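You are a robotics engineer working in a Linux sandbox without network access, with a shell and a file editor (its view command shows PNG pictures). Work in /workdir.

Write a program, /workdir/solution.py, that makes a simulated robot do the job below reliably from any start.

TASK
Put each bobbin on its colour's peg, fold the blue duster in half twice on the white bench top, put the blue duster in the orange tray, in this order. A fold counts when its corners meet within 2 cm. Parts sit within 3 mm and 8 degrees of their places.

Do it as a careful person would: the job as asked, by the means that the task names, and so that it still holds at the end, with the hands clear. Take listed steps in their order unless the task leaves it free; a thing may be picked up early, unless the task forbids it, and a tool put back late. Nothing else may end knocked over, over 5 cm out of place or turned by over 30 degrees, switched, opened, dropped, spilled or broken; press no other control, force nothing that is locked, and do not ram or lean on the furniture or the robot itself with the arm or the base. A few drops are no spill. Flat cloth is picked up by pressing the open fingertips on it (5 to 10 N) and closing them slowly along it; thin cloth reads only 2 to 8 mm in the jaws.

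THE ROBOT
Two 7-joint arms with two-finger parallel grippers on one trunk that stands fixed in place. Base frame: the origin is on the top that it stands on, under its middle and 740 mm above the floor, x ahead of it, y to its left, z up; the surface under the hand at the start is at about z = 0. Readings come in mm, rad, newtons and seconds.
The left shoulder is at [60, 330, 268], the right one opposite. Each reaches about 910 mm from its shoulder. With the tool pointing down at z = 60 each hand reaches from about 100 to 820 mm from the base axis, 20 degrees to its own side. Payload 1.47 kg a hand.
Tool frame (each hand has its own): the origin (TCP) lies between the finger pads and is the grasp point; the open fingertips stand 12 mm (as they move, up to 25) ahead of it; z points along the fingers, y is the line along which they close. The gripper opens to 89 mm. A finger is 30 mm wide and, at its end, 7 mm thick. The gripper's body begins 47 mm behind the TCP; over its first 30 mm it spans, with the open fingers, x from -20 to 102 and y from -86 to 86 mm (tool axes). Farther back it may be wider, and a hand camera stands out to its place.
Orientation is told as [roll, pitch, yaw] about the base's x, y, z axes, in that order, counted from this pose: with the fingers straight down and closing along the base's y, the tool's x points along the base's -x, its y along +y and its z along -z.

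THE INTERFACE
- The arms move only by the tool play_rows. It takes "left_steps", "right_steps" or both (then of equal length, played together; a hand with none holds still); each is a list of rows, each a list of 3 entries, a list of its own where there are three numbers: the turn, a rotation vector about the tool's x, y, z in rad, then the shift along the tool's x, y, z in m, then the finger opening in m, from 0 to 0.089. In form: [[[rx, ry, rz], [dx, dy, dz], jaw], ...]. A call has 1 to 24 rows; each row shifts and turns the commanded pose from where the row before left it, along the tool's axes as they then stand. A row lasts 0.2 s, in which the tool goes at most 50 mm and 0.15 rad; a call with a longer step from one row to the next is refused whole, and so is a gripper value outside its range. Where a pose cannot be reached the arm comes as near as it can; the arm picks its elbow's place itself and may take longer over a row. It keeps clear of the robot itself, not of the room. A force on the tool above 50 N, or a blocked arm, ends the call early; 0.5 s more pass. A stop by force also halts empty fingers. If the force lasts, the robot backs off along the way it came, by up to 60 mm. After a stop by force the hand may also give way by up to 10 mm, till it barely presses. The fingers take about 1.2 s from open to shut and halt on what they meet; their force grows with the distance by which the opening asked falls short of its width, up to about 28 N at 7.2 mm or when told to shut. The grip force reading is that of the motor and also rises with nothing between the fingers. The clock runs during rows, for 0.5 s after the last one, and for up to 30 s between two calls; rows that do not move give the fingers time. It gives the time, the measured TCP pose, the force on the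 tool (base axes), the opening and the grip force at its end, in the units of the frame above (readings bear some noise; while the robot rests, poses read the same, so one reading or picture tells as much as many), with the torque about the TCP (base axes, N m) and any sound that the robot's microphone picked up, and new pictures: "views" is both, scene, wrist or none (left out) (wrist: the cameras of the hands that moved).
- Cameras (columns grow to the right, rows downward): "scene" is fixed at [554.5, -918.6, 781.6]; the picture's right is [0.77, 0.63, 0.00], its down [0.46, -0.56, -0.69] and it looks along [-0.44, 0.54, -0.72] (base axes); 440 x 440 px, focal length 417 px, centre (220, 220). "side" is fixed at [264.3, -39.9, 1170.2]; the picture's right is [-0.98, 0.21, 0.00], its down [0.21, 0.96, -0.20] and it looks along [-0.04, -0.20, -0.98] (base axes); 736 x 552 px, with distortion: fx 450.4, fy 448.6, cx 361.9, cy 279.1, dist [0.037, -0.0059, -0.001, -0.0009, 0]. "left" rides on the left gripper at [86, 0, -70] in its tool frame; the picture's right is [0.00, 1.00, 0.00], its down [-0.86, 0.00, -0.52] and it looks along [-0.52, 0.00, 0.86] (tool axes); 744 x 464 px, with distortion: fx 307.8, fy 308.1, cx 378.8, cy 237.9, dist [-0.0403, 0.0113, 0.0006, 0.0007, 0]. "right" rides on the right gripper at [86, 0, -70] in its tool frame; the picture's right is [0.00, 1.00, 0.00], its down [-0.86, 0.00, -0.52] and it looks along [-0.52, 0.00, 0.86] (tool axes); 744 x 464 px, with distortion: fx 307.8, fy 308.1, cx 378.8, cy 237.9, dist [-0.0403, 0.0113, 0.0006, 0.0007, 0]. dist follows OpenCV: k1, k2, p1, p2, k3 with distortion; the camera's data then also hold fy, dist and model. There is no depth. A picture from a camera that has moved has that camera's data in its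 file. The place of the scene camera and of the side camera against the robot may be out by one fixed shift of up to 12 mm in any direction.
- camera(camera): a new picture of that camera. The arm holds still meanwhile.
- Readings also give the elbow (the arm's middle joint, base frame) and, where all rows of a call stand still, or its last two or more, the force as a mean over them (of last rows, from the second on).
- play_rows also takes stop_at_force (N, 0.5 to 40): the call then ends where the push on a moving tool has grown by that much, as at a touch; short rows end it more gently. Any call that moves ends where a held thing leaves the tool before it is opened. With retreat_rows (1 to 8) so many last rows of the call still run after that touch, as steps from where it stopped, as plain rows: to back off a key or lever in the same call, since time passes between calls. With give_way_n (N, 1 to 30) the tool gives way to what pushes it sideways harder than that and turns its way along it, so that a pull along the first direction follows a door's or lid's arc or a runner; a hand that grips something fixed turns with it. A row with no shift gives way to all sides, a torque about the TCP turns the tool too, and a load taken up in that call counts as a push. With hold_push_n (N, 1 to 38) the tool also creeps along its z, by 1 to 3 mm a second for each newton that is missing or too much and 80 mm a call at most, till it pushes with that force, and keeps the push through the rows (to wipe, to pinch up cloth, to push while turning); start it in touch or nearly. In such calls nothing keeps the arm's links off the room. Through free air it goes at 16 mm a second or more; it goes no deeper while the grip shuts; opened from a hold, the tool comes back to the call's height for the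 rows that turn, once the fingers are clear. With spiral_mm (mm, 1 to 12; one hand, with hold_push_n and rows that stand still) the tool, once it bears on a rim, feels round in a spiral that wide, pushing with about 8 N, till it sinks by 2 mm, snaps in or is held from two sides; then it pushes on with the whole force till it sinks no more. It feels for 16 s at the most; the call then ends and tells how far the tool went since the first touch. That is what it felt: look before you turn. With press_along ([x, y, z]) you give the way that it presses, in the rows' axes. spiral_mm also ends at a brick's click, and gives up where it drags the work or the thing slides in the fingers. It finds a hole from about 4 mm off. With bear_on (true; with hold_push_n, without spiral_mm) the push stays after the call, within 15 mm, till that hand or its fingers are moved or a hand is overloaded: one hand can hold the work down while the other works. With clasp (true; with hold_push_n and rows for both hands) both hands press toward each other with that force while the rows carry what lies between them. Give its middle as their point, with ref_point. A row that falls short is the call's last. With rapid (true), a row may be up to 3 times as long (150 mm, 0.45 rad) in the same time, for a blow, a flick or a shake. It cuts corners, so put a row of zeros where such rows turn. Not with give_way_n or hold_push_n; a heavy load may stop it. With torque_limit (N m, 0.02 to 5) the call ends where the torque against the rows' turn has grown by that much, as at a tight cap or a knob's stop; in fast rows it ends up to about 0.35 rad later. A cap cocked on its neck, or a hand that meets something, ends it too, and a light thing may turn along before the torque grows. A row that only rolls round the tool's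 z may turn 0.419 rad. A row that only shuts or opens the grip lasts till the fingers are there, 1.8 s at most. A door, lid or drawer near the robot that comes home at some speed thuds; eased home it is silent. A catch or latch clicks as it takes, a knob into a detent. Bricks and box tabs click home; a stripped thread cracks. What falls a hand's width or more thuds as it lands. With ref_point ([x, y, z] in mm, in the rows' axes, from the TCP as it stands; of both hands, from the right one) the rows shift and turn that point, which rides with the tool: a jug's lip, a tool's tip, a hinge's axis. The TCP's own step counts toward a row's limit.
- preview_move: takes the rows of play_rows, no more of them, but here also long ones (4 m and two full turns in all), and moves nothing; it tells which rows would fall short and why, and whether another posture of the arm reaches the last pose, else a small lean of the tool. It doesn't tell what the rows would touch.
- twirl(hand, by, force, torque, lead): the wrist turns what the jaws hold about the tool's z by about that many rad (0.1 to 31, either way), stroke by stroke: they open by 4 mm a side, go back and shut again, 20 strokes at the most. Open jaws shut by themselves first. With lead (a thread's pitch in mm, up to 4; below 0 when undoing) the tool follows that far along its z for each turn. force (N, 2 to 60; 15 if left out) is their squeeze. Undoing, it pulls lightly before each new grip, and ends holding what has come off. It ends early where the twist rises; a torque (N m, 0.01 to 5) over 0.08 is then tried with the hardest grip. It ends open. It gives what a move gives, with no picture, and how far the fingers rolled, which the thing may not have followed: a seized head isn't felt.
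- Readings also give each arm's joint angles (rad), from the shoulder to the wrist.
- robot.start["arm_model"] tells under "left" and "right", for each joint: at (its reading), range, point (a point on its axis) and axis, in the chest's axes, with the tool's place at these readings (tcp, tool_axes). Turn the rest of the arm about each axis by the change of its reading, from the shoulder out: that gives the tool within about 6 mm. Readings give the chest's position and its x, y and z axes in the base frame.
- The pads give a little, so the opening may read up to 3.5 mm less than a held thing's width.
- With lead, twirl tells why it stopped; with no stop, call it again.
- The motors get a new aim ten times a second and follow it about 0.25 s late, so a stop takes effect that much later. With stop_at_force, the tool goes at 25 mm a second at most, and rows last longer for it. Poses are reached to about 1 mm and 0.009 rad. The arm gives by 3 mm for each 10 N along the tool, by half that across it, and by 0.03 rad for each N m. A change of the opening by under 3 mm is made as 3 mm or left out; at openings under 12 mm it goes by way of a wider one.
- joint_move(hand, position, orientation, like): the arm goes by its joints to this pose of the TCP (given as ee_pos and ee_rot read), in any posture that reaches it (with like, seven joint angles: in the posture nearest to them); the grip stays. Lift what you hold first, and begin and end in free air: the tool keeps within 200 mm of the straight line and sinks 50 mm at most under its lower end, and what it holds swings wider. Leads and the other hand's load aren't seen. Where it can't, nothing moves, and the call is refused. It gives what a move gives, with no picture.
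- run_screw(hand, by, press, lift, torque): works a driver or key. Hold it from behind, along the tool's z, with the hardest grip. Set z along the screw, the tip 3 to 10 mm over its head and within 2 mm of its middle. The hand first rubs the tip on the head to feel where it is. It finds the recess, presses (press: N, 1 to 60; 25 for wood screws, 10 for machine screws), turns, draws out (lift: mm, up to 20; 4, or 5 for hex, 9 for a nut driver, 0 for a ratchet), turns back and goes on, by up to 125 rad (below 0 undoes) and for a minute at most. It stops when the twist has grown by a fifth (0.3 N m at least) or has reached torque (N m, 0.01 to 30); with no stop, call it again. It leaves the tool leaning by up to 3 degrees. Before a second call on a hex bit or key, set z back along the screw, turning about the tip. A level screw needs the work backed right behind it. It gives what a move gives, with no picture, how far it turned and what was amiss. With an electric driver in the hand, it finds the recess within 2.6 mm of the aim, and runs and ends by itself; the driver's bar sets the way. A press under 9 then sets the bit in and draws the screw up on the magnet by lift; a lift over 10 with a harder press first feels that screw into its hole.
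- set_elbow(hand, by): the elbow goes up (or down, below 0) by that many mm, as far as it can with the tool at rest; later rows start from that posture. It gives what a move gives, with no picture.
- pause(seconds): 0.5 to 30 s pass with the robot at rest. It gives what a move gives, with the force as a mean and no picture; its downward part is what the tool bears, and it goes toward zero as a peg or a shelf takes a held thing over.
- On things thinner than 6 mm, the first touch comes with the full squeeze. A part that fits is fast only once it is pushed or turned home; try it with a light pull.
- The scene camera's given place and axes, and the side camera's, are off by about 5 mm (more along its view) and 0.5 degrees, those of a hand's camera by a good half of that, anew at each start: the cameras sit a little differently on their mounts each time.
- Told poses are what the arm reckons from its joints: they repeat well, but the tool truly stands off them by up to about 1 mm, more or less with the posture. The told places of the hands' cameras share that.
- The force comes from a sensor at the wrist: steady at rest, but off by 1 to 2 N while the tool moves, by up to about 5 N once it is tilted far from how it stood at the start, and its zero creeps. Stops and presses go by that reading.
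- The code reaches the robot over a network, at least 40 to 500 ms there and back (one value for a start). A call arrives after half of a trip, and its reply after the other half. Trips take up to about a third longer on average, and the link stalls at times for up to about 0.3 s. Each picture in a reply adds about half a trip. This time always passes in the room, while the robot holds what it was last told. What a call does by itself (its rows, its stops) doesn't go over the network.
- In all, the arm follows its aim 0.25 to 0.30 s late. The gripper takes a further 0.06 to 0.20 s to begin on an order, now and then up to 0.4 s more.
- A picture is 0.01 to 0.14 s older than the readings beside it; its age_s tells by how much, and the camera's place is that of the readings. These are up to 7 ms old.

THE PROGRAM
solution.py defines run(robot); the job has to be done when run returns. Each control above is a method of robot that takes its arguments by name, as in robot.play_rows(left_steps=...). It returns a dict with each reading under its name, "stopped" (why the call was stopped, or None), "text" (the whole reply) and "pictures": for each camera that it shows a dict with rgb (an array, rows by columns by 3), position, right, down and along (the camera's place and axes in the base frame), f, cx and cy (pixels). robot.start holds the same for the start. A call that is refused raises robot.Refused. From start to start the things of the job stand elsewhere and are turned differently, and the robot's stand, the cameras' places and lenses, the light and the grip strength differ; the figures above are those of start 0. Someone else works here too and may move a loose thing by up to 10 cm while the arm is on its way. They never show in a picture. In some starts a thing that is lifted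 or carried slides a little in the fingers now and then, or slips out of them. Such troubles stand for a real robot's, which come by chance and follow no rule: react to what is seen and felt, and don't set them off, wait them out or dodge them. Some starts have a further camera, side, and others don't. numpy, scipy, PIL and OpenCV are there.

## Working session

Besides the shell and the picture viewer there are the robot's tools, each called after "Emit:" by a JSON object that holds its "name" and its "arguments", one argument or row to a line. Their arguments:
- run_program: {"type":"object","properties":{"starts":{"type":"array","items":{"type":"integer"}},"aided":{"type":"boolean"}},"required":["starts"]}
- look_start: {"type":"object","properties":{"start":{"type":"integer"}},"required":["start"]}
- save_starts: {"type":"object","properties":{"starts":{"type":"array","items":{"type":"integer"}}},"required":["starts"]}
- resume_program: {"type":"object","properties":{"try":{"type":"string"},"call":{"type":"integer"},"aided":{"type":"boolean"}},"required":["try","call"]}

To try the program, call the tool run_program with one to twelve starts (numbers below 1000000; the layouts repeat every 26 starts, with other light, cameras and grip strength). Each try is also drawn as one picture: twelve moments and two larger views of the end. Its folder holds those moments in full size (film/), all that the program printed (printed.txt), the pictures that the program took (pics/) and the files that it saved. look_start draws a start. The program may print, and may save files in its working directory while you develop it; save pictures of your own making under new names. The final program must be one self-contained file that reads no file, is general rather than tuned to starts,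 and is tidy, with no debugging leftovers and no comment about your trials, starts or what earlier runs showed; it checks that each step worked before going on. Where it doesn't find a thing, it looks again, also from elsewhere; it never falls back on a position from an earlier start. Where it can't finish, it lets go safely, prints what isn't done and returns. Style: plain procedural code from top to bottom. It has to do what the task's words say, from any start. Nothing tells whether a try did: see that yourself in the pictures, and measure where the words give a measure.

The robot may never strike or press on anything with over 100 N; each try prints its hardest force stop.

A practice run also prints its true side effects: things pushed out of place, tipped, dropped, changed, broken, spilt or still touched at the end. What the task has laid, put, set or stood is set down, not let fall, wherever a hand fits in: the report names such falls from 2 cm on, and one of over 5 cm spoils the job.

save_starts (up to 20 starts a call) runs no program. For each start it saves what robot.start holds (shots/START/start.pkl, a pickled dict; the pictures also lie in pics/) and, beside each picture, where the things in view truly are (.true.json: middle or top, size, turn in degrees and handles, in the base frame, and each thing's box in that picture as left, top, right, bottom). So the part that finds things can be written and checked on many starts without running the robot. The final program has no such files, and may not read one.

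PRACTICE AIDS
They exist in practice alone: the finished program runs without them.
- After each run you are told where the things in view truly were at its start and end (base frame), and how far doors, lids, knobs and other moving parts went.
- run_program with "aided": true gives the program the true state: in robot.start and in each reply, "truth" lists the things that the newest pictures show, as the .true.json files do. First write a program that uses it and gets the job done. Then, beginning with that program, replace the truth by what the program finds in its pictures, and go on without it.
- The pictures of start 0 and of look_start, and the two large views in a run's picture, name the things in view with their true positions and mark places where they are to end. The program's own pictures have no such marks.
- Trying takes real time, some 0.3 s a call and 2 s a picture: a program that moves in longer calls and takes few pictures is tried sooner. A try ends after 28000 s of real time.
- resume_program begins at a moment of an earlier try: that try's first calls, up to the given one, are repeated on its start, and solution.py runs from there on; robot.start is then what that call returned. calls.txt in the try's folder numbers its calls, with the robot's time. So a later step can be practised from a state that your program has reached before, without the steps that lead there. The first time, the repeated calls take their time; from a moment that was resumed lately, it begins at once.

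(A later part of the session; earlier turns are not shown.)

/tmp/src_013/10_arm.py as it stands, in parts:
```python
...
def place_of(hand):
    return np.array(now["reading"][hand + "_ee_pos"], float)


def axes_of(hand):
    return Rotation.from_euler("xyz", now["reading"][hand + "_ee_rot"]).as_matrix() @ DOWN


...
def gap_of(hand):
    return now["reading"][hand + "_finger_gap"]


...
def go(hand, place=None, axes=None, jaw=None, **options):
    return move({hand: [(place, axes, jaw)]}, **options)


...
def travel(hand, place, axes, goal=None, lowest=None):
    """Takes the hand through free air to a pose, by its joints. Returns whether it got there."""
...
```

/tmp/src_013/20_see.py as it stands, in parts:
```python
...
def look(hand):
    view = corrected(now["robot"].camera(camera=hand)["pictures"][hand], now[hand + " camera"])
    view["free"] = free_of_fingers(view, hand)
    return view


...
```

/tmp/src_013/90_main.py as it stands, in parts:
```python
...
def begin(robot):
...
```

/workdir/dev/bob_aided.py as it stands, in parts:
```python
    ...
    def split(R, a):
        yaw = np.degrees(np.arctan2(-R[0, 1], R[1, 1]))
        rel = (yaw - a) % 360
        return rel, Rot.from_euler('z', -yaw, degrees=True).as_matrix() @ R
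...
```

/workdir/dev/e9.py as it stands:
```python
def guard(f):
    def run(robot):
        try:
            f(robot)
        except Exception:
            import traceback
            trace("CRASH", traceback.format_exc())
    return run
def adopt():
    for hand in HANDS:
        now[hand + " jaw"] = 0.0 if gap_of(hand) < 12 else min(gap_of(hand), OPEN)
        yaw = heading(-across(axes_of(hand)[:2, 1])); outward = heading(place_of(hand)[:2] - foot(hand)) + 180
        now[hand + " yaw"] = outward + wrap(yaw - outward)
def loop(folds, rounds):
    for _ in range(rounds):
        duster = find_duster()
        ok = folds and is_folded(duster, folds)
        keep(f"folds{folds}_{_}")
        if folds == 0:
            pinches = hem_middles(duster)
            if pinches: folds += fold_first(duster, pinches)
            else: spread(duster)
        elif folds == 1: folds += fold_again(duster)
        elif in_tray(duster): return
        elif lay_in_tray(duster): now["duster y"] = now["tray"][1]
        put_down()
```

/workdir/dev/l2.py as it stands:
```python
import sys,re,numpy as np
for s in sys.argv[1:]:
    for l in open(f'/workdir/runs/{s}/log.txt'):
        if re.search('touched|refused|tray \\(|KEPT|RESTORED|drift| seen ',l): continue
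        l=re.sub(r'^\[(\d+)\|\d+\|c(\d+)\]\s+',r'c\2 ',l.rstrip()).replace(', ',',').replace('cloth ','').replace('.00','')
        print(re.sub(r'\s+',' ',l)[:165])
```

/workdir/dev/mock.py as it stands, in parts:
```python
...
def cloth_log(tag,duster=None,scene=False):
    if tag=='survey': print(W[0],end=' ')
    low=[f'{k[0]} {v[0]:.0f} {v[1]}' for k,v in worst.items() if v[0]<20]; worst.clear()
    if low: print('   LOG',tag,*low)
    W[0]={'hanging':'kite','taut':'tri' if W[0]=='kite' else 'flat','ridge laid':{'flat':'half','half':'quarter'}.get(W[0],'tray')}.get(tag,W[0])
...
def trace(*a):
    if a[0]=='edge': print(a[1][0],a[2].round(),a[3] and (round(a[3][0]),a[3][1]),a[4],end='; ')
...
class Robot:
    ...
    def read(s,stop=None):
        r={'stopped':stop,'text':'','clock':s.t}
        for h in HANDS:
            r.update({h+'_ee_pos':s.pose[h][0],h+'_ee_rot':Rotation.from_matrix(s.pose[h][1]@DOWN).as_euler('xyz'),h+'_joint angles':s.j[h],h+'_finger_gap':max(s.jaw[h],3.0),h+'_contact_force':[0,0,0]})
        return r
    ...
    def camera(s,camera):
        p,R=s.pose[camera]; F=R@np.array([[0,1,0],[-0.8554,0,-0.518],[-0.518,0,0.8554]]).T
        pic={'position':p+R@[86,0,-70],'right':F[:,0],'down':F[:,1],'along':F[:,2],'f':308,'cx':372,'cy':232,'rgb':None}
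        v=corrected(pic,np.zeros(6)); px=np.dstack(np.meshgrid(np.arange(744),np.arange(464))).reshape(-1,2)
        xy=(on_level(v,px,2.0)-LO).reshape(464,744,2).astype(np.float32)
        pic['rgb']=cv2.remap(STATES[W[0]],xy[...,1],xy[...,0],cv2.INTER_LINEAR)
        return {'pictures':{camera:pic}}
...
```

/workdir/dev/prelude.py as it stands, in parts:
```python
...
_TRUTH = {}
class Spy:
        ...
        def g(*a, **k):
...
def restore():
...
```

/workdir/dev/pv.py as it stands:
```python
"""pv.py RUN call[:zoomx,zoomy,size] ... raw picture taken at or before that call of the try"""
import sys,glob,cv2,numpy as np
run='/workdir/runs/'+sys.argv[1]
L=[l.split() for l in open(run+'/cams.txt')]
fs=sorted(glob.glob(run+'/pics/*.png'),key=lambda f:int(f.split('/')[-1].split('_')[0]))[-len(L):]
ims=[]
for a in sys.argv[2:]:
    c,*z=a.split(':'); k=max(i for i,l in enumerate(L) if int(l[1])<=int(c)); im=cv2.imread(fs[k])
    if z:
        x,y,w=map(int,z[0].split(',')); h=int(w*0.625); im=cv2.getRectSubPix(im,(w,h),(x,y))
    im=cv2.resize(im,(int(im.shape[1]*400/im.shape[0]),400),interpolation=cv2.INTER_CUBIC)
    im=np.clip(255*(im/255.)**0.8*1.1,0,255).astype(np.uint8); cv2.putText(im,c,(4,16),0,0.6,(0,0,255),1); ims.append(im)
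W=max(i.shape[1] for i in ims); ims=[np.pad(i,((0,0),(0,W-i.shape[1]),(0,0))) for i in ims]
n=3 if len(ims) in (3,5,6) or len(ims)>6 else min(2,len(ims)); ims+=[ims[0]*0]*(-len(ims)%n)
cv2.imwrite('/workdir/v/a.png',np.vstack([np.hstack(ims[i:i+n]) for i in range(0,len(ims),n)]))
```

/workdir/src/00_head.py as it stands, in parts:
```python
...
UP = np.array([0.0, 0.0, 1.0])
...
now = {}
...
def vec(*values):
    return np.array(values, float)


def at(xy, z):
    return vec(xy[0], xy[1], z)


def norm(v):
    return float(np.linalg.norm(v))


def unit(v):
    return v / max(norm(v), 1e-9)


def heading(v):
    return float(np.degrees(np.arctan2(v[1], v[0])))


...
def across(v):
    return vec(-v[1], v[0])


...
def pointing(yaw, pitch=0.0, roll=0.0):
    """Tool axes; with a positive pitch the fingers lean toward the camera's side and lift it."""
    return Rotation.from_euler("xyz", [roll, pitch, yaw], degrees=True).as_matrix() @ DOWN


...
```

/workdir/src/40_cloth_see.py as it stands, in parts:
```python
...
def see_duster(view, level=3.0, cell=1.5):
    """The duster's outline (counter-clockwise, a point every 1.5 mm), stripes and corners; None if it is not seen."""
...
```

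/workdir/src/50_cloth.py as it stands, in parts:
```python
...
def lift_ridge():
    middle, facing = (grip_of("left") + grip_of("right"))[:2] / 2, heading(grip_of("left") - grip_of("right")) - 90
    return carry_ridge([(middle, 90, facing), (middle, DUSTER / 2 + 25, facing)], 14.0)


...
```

```bash
cd /workdir; python3 dev/l2.py 017_start6
```

```text
c5 spread ((468,-65,1),(461,-456,1),(202,-428,24),(204,-87,24)) 0.77 top 38 l=[204,-87,23]/2.9 r=[204,-426,25]/2.0
c24 survey ((468,-65,1),(461,-456,1),(226,-446,3),(224,-66,3)) 0.78 top 19 l=[380,445,375]/59.6
c24 hem [465.5 -68. ] 1 [277.4 -65.8] 188.50 1 1 179.10
c24 hem [ 461.6 -455.5] 0.90 [ 273.7 -455. ] 188.50 1 1 180
c29 edge left [277.2 -79.8] (89.10,0) True
c36 pinched left ((453,-54,1),(461,-450,1),(226,-444,3),(247,-66,3)) 0.76 top 19 l=[277,-79,6]/2.4
c39 edge right [ 273.7 -441. ] (90,-9) True
c46 pinched right ((456,-65,1),(438,-459,1),(238,-446,3),(247,-66,3)) 0.71 top 19 l=[278,-79,6]/2.4 r=[274,-431,9]/1.5
c50 ridge hangs ((534,-3,35),(536,-396,37),(523,-383,9),(522,-3,47)) 0.12 top 228 l=[534,-32,217]/2.4 r=[534,-383,216]/1.5
c53 ridge laid ((473,-6,10),(463,-401,2),(495,-389,1),(470,2,1)) 0.50 top 24 l=[296,-32,12]/2.4 r=[296,-384,13]/1.5
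c65 survey ((474,-6,10),(464,-401,3),(495,-389,1),(470,2,1)) 0.51 top 17
c65 outline 1 ((465,-0),(497,-387),(287,-398),(276,-13)) [388.3 210.1 384.5 189.6] 1.03
c70 edge left [ 295.4 -204.7] (183.31,0) True
c77 pinched left ((451,-8,10),(445,-396,3),(477,-388,1),(447,-1,1)) 0.48 top 29 l=[296,-205,6]/2.9
c81 edge right [ 465. -194.8] (183.31,0) True
c88 pinched right ((474,-27,10),(469,-379,3),(499,-366,1),(469,-19,1)) 0.46 top 32 l=[296,-205,9]/2.9 r=[465,-195,7]/12.3
c92 ridge hangs ((541,-201,55),(515,-177,50),(553,-50,-33),(568,-47,-23)) 0.10 top 241 l=[535,-5,215]/2.9 r=[534,-173,217]/2.4
c95 ridge laid ((454,-213,1),(390,-164,1),(543,-69,-9),(540,-43,-1)) 0.27 top 39 l=[306,-5,12]/2.9 r=[306,-172,14]/2.4
c106 survey ((454,-213,1),(390,-164,1),(543,-69,-10),(540,-43,-1)) 0.29 top 42
```

```bash
cd /workdir && head -3 runs/017_start6/calls.txt | cut -c1-150; tail -2 runs/017_start6/calls.txt; grep -n camera runs/017_start6/calls.txt | tail -22 | awk '{printf "%s(%s) ", $1,$2}'; python3 dev/pv.py 017_start6 39 81
```

```text
1 2.3 s joint_move
2 4.6 s joint_move
3 6.6 s joint_move
322 552.6 s joint_move
323 552.8 s camera
217:217(354.7) 222:222(366.9) 230:230(382.9) 232:232(384.2) 234:234(386.9) 236:236(389.9) 238:238(392.5) 241:241(396.7) 246:246(404.7) 253:253(418.1) 256:256(422.4) 263:263(436.5) 267:267(446.8) 270:270(454.8) 282:282(476.5) 287:287(484.5) 294:294(497.1) 298:298(503.3) 305:305(515.4) 309:309(526.2) 312:312(533.7) 323:323(552.8) 
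```

View /workdir/v/a.png

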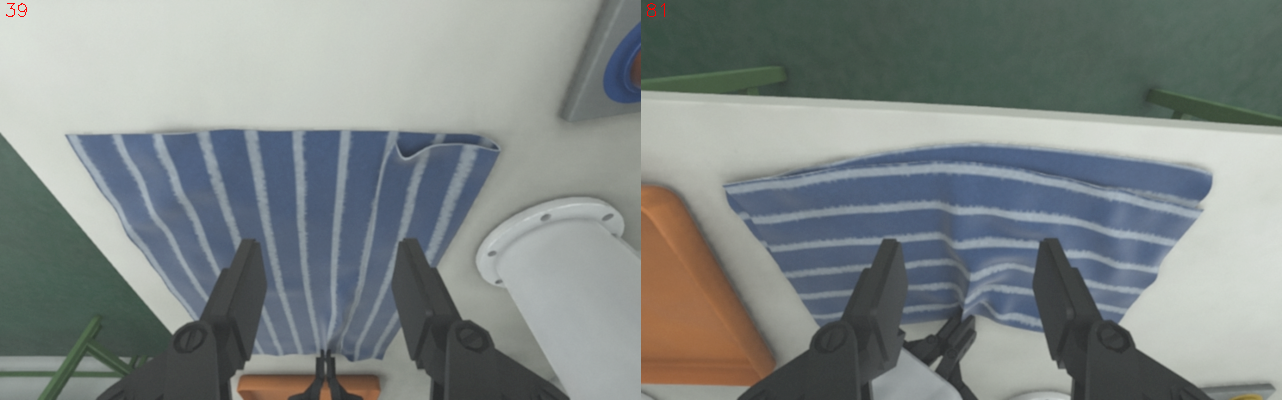

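```bash
cd /workdir && cat > dev/x2.py <<'E'
def feel(hand, tag):
    r = now["reading"]; a = axes_of(hand)
    trace("feel", tag, place_of(hand), gap_of(hand), a.T @ np.array(r[hand + "_contact_force"]), (1000 * a.T @ np.array(r[hand + "_wrist_torque"])))
def staged(hand, xy, yaw, jaw, stages):
    axes = pointing(yaw)
    go(hand, at(xy, 58), axes, jaw); feel(hand, "free")
    go(hand, at(xy, 10), axes, step=5.0, stop_at_force=3); feel(hand, "touch")
    go(hand, least=3, hold_push_n=7, bear_on=True); feel(hand, "pressed"); look(hand)
    for j in stages:
        go(hand, jaw=j, least=3, hold_push_n=7); feel(hand, str(j)); look(hand)
    go(hand, place_of(hand) + 8 * UP, step=9.0); look(hand); feel(hand, "lifted")
    cloth_log("pinched")
@guard
def run(robot):
    begin(robot); restore(); adopt()
    staged("right", vec(273.0, -443.0), 90.0, 44.0, (32, 20, 0))
    lift_ridge(); cloth_log("hangs"); look("right")
E
python3 build.py dev/e9.py dev/x2.py runs/017_start6/state_folds0_0.pkl
```

```text
runs/017_start6/state_folds0_0.pkl call [('240', '396.6', 'joint_move'), ('241', '396.7', 'camera')]
1786 lines
```

Emit:
{"name": "resume_program", "arguments": {
  "try": "017_start6",
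  "call": 256,
  "aided": true
}}

```text
start 6: the program ran to its end; ended at 442 s after 16 calls; force stops 0; side effects: wiping cloth is still touched; picture: runs/018_start6/film.png
truly, at the start (base frame, mm): bobbin holder middle [65.0, -575.0, 24.0], turned -81.0 degrees; red wire bobbin middle [318.0, -352.0, 23.0], turned 164.0 degrees; white wire bobbin middle [199.0, -453.0, 23.0], turned 115.0 degrees; green wire bobbin middle [412.0, -632.0, 23.0], turned 101.0 degrees; blue wire bobbin middle [197.0, -535.0, 23.0], turned -91.0 degrees; black wire bobbin middle [240.0, -322.0, 23.0], turned -150.0 degrees; yellow wire bobbin middle [413.0, -450.0, 23.0], turned 79.0 degrees; blue duster middle [370.0, -168.0, 22.0], its own corners [[358.0, -209.0, 1.0], [272.0, -123.0, 1.0], [432.0, -167.0, 1.0], [373.0, -247.0, 14.0]], 21% lying open; white bench top top [160.0, -210.0, 0.0], turned 90.0 degrees; cloth tray top [310.0, 175.0, 4.0], turned 90.0 degrees; orange tray middle [310.0, 175.0, 14.0], turned 90.0 degrees
truly, at the end (base frame, mm): bobbin holder middle [65.0, -575.0, 24.0], turned -80.0 degrees; red wire bobbin middle [20.0, -514.0, 33.0], turned 66.0 degrees; white wire bobbin middle [32.0, -581.0, 33.0], turned 56.0 degrees; green wire bobbin middle [43.0, -647.0, 33.0], turned 54.0 degrees; blue wire bobbin middle [87.0, -502.0, 33.0], turned -115.0 degrees; black wire bobbin middle [99.0, -570.0, 33.0], turned 113.0 degrees; yellow wire bobbin middle [110.0, -637.0, 33.0], turned 20.0 degrees; blue duster middle [281.0, -178.0, 69.0], its own corners [[251.0, -2.0, 61.0], [439.0, -313.0, 1.0], [220.0, -343.0, 3.0], [254.0, -49.0, 162.0]], 39% lying open; white bench top top [160.0, -210.0, 0.0], turned 90.0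 degrees; cloth tray top [310.0, 175.0, 4.0], turned 90.0 degrees; orange tray middle [310.0, 175.0, 14.0], turned 90.0 degrees
```

```bash
cd /workdir; python3 dev/l2.py 018_start6; cat runs/018_start6/cams.txt | awk '{printf "%s ",$2}'
```

```text
c1 feel free [ 272.2 -443.1 57.5] 44 [0. 0.6 0.4] [ 70.1 -10.2 19.6]
c2 feel touch [ 274.6 -443.5 25.6] 44 [ 0.2 0.4 -1.9] [ 19.8 -30. 20.1]
c3 feel pressed [ 274.4 -443.5 25.3] 44.40 [-0.8 0.4 -8.1] [ 9.8 -80. 20.1]
c5 feel 32 [ 274.6 -443.9 26.7] 31.70 [ 0.9 0.2 -5.7] [-20. -40. 9.9]
c7 feel 20 [ 274.7 -443.9 27.1] 20 [ 0.8 0.6 -5.3] [-40. -80. 10.1]
c9 feel 0 [ 274.7 -443.7 26.3] 0 [ 0.3 0.2 -4.5] [ 10. -40. 20.1]
c12 feel lifted [ 274. -443. 31.] 0 [0. 0. 0.] [-10. -10. 20.]
c13 pinched ((456,-63,1),(448,-452,1),(232,-445,3),(247,-66,3)) 0.73 top 19 l=[278,-80,6]/2.4 r=[274,-443,6]/0.0
c15 hangs ((253,-1,61),(439,-313,1),(220,-343,3),(255,-48,162)) 0.39 top 229 l=[277,-79,217]/2.4 r=[273,-442,217]/0.0
4 6 8 10 12 13 15 16 
```

```bash
cd /workdir && python3 dev/pv.py 018_start6 4:378,300,300 6:378,300,300 8:378,300,300 10:378,300,300 12:378,300,300 4
```

```text
(no output)
```

View /workdir/v/a.png

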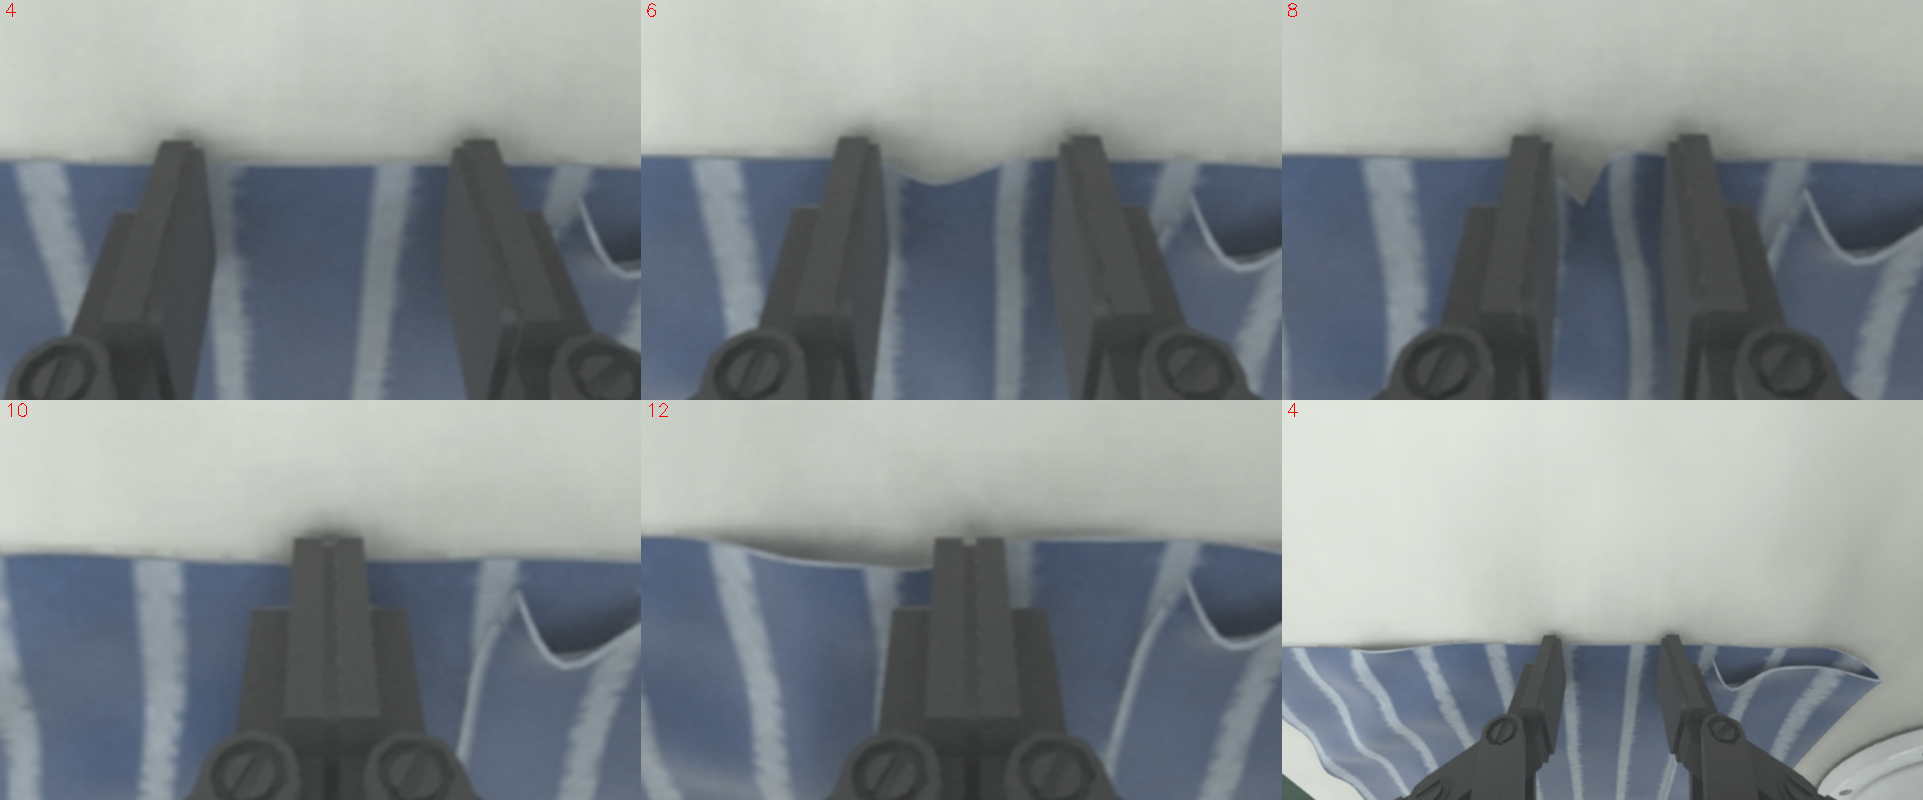

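```bash
cd /workdir && cat > dev/t24.py <<'E'
import re,glob,numpy as np
for f in sorted(glob.glob('runs/01[123]*/log.txt')):
    T=open(f).read(); jaw=re.search(r"'jaw': (\d+)",T); L=T.split('\n'); pair=False
    for n,l in enumerate(L):
        if ' pair ' in l: pair=True
        if 'cloth hanging' in l: pair=False
        m=re.search(r'cloth taut (\(\(.*?\)\)).*l=(\[.*?\])/([\d.]+) r=(\[.*?\])/([\d.]+)',l)
        if not m: continue
        c=np.array(eval(m.group(1)),float); g=[np.array(eval(m.group(i)),float) for i in (2,4)]
        k=[int(np.linalg.norm(c-p,axis=1).argmin()) for p in g]
        if (k[0]-k[1])%2==0 or max(np.linalg.norm(c[i]-p) for i,p in zip(k,g))>45: continue
        long_top=sorted(k) in ([0,1],[2,3]); side=377 if long_top else 391; top=768-side
        low=[(k[1]+2)%4,(k[0]+2)%4]
        if c[low,2].max()>70: continue
        print(f[5:16].strip('/l'),'P' if pair else 'C',jaw and jaw.group(1) if pair else 60,'L' if long_top else 'S','g_top',round((top-np.linalg.norm(g[0]-g[1]))/2),'g_side',[round(side-np.linalg.norm(p-c[i])) for p,i in zip(g,low)],'tip',[round(np.linalg.norm(c[i]-p)) for i,p in zip(k,g)],m.group(3),m.group(5))
E
python3 dev/t24.py
```

```text
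011_start7 P None S g_top 79 g_side [41, 55] tip [36, 11] 3.5 3.1
012_start12 C 60 L g_top 25 g_side [30, 32] tip [6, 16] 2.9 12.5
012_start23 C 60 L g_top 73 g_side [15, 6] tip [5, 33] 2.8 2.0
012_start23 C 60 S g_top 24 g_side [75, 48] tip [27, 4] 2.8 2.5
012_start26 C 60 L g_top 28 g_side [59, 44] tip [24, 8] 4.3 2.9
012_start26 P None L g_top 25 g_side [39, 33] tip [11, 2] 2.3 2.3
012_start29 C 60 S g_top 19 g_side [55, 68] tip [35, 25] 9.2 2.8
012_start34 C 60 L g_top 46 g_side [44, 32] tip [19, 11] 3.1 12.4
012_start34 C 60 L g_top 60 g_side [34, 54] tip [28, 15] 2.9 12.0
012_start36 C 60 L g_top 25 g_side [33, 18] tip [12, 16] 2.7 2.3
012_start41 C 60 L g_top 26 g_side [27, 30] tip [5, 17] 2.7 12.4
012_start41 C 60 S g_top 33 g_side [44, 65] tip [30, 13] 3.1 3.1
012_start50 C 60 L g_top 25 g_side [38, 27] tip [2, 4] 2.4 2.4
013_start13 C 60 L g_top 64 g_side [15, 28] tip [18, 9] 2.7 2.7
013_start13 C 60 S g_top 34 g_side [52, 37] tip [31, 9] 2.3 2.7
013_start14 C 60 S g_top 40 g_side [30, 55] tip [21, 17] 2.3 2.3
013_start2 C 60 L g_top 24 g_side [28, 24] tip [8, 4] 2.8 2.5
013_start2 P 44 L g_top 22 g_side [27, 25] tip [2, 9] 1.6 2.8
013_start21 C 60 L g_top 22 g_side [25, -8] tip [5, 2] 3.3 2.0
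013_start25 C 60 S g_top 15 g_side [57, 19] tip [9, 5] 2.7 2.1
013_start25 P 44 L g_top 22 g_side [39, 36] tip [15, 16] 2.1 2.7
013_start25 P 44 L g_top 21 g_side [52, 35] tip [27, 2] 3.6 2.3
013_start36 C 60 L g_top 22 g_side [37, 40] tip [4, 1] 2.3 2.3
013_start36 P 44 L g_top 22 g_side [32, 59] tip [6, 45] 2.3 3.0
013_start36 P 44 L g_top 22 g_side [23, 31] tip [9, 2] 2.7 1.9
013_start36 P 44 L g_top 22 g_side [29, 28] tip [4, 34] 2.3 1.9
013_start36 P 44 L g_top 21 g_side [52, 33] tip [23, 3] 2.7 1.9
013_start6 C 60 L g_top 22 g_side [25, 26] tip [1, 3] 2.9 2.0
013_start6 P 60 L g_top 22 g_side [4, 22] tip [22, 7] 2.4 2.4
013_start9 C 60 L g_top 58 g_side [30, 26] tip [5, 2] 2.9 2.6
013_start9 C 60 L g_top 22 g_side [52, 36] tip [6, 2] 1.9 2.9
013_start9 P 60 L g_top 31 g_side [41, 38] tip [9, 6] 2.9 2.6
```

```bash
cd /workdir && cat > dev/x3.py <<'E'
def corners_true():
    now["robot"].camera(camera="scene"); return np.array(_TRUTH['blue duster']['own_corners'], float)
def trial(hand, mode, jaw, push, rows, inside=15, i=0, j=1):
    c = corners_true(); along = unit((c[i] - c[j])[:2]); inward = across(along); mid = (c[i] + c[j])[:2] / 2
    length = norm(c[i] - c[j])
    go(hand, at(place_of(hand), 100))
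    d = see_duster(look(hand)); near = d["outline"][np.abs((d["outline"] - mid) @ along) < 10]; mid = mid + inward * ((near - mid) @ inward).min()
    xy = mid + (inside if mode == "P" else jaw / 2 - 8) * inward
    axes = pointing(heading(inward) % 360 - (0 if mode == "P" else 90))
    go(hand, at(xy, 42), axes, jaw, least=3)
    go(hand, at(xy, 5), axes, step=5.0, stop_at_force=3)
    go(hand, least=2, hold_push_n=push)
    go(hand, jaw=0.0, least=rows, hold_push_n=push)
    f = now["reading"][hand + "_contact_force"][2]; low = place_of(hand); g0 = gap_of(hand)
    go(hand, low + 12 * UP, step=9.0); look(hand)
    c = corners_true(); tip = place_of(hand) + 25 * axes_of(hand)[:, 2]
    a, b = norm(c[i] - tip), norm(c[j] - tip)
    trace("trial", mode, jaw, push, rows, "len", round(length), "off", round((low[:2] - xy) @ along, 1), "F", f, "gap", g0, gap_of(hand), "e", round(a - b), "g", round(391 - a - b))
    go(hand, low, step=6.0)
    go(hand, jaw=jaw if mode == "X" else 88.0, least=8, hold_push_n=5)
    go(hand, at(low, 50))
@guard
def run(robot):
    begin(robot); restore(); adopt()
    travel("right", vec(450, -260, 118), pointing(180))
    for t in TRIALS: trial("right", *t)
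TRIALS = [("P", 60, 7, 10), ("P", 75, 7, 12), ("P", 60, 10, 10), ("P", 88, 10, 14), ("P", 44, 10, 10), ("P", 75, 10, 20), ("P", 60, 5, 10), ("P", 75, 10, 6)]
E
python3 build.py dev/e9.py dev/x3.py runs/017_start6/state_folds0_0.pkl
```

```text
runs/017_start6/state_folds0_0.pkl call [('240', '396.6', 'joint_move'), ('241', '396.7', 'camera')]
1796 lines
```

Emit:
{"name": "resume_program", "arguments": {
  "try": "017_start6",
  "call": 241,
  "aided": true
}}

```text
start 6: the program ran to its end; ended at 640 s after 105 calls; force stops 0; side effects: none; picture: runs/019_start6/film.png
truly, at the start (base frame, mm): bobbin holder middle [65.0, -575.0, 24.0], turned -81.0 degrees; red wire bobbin middle [318.0, -352.0, 23.0], turned 164.0 degrees; white wire bobbin middle [199.0, -453.0, 23.0], turned 115.0 degrees; green wire bobbin middle [412.0, -632.0, 23.0], turned 101.0 degrees; blue wire bobbin middle [197.0, -535.0, 23.0], turned -91.0 degrees; black wire bobbin middle [240.0, -322.0, 23.0], turned -150.0 degrees; yellow wire bobbin middle [413.0, -450.0, 23.0], turned 79.0 degrees; blue duster middle [370.0, -168.0, 22.0], its own corners [[358.0, -209.0, 1.0], [272.0, -123.0, 1.0], [432.0, -167.0, 1.0], [373.0, -247.0, 14.0]], 21% lying open; white bench top top [160.0, -210.0, 0.0], turned 90.0 degrees; cloth tray top [310.0, 175.0, 4.0], turned 90.0 degrees; orange tray middle [310.0, 175.0, 14.0], turned 90.0 degrees
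truly, at the end (base frame, mm): bobbin holder middle [65.0, -575.0, 24.0], turned -80.0 degrees; red wire bobbin middle [20.0, -514.0, 33.0], turned 66.0 degrees; white wire bobbin middle [32.0, -581.0, 33.0], turned 56.0 degrees; green wire bobbin middle [43.0, -647.0, 33.0], turned 54.0 degrees; blue wire bobbin middle [87.0, -502.0, 33.0], turned -115.0 degrees; black wire bobbin middle [99.0, -570.0, 33.0], turned 113.0 degrees; yellow wire bobbin middle [110.0, -637.0, 33.0], turned 20.0 degrees; blue duster middle [334.0, -263.0, 3.0], its own corners [[520.0, -109.0, 1.0], [510.0, -425.0, 1.0], [279.0, -445.0, 3.0], [278.0, -80.0, 3.0]], 71% lying open; white bench top top [160.0, -210.0, 0.0], turned 90.0 degrees; cloth tray top [310.0, 175.0, 4.0], turned 90.0 degrees
```

```bash
cd /workdir; python3 dev/l2.py 019_start6; python3 dev/pv.py 019_start6 $(grep trial runs/019_start6/log.txt | sed 's/.*|c\([0-9]*\)\].*/\1/' | head -6| awk '{printf "%d:378,280,420 ",$1-1}')
```

```text
c11 trial P 60 7 10 len 391 off 0.70 F 7.10 gap 5.90 2.90 e -6 g 51
c24 trial P 75 7 12 len 369 off -0.30 F 6.70 gap 2.90 2.90 e 4 g 69
c37 trial P 60 10 10 len 338 off 0.80 F 9.60 gap 2.40 2.40 e 3 g 65
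c50 trial P 88 10 14 len 333 off 0.80 F 9.70 gap 70.40 58.70 e -25 g 124
c63 trial P 44 10 10 len 265 off 0.70 F 8.80 gap 3.30 3.30 e 44 g 106
c76 trial P 75 10 20 len 310 off 0.60 F 9.90 gap 3.30 3.30 e 15 g 78
c89 trial P 60 5 10 len 312 off 0.20 F 6.10 gap 2.90 2.90 e 4 g 66
c102 trial P 75 10 6 len 319 off 1.20 F 11.30 gap 3.30 3.30 e 11 g 71
```

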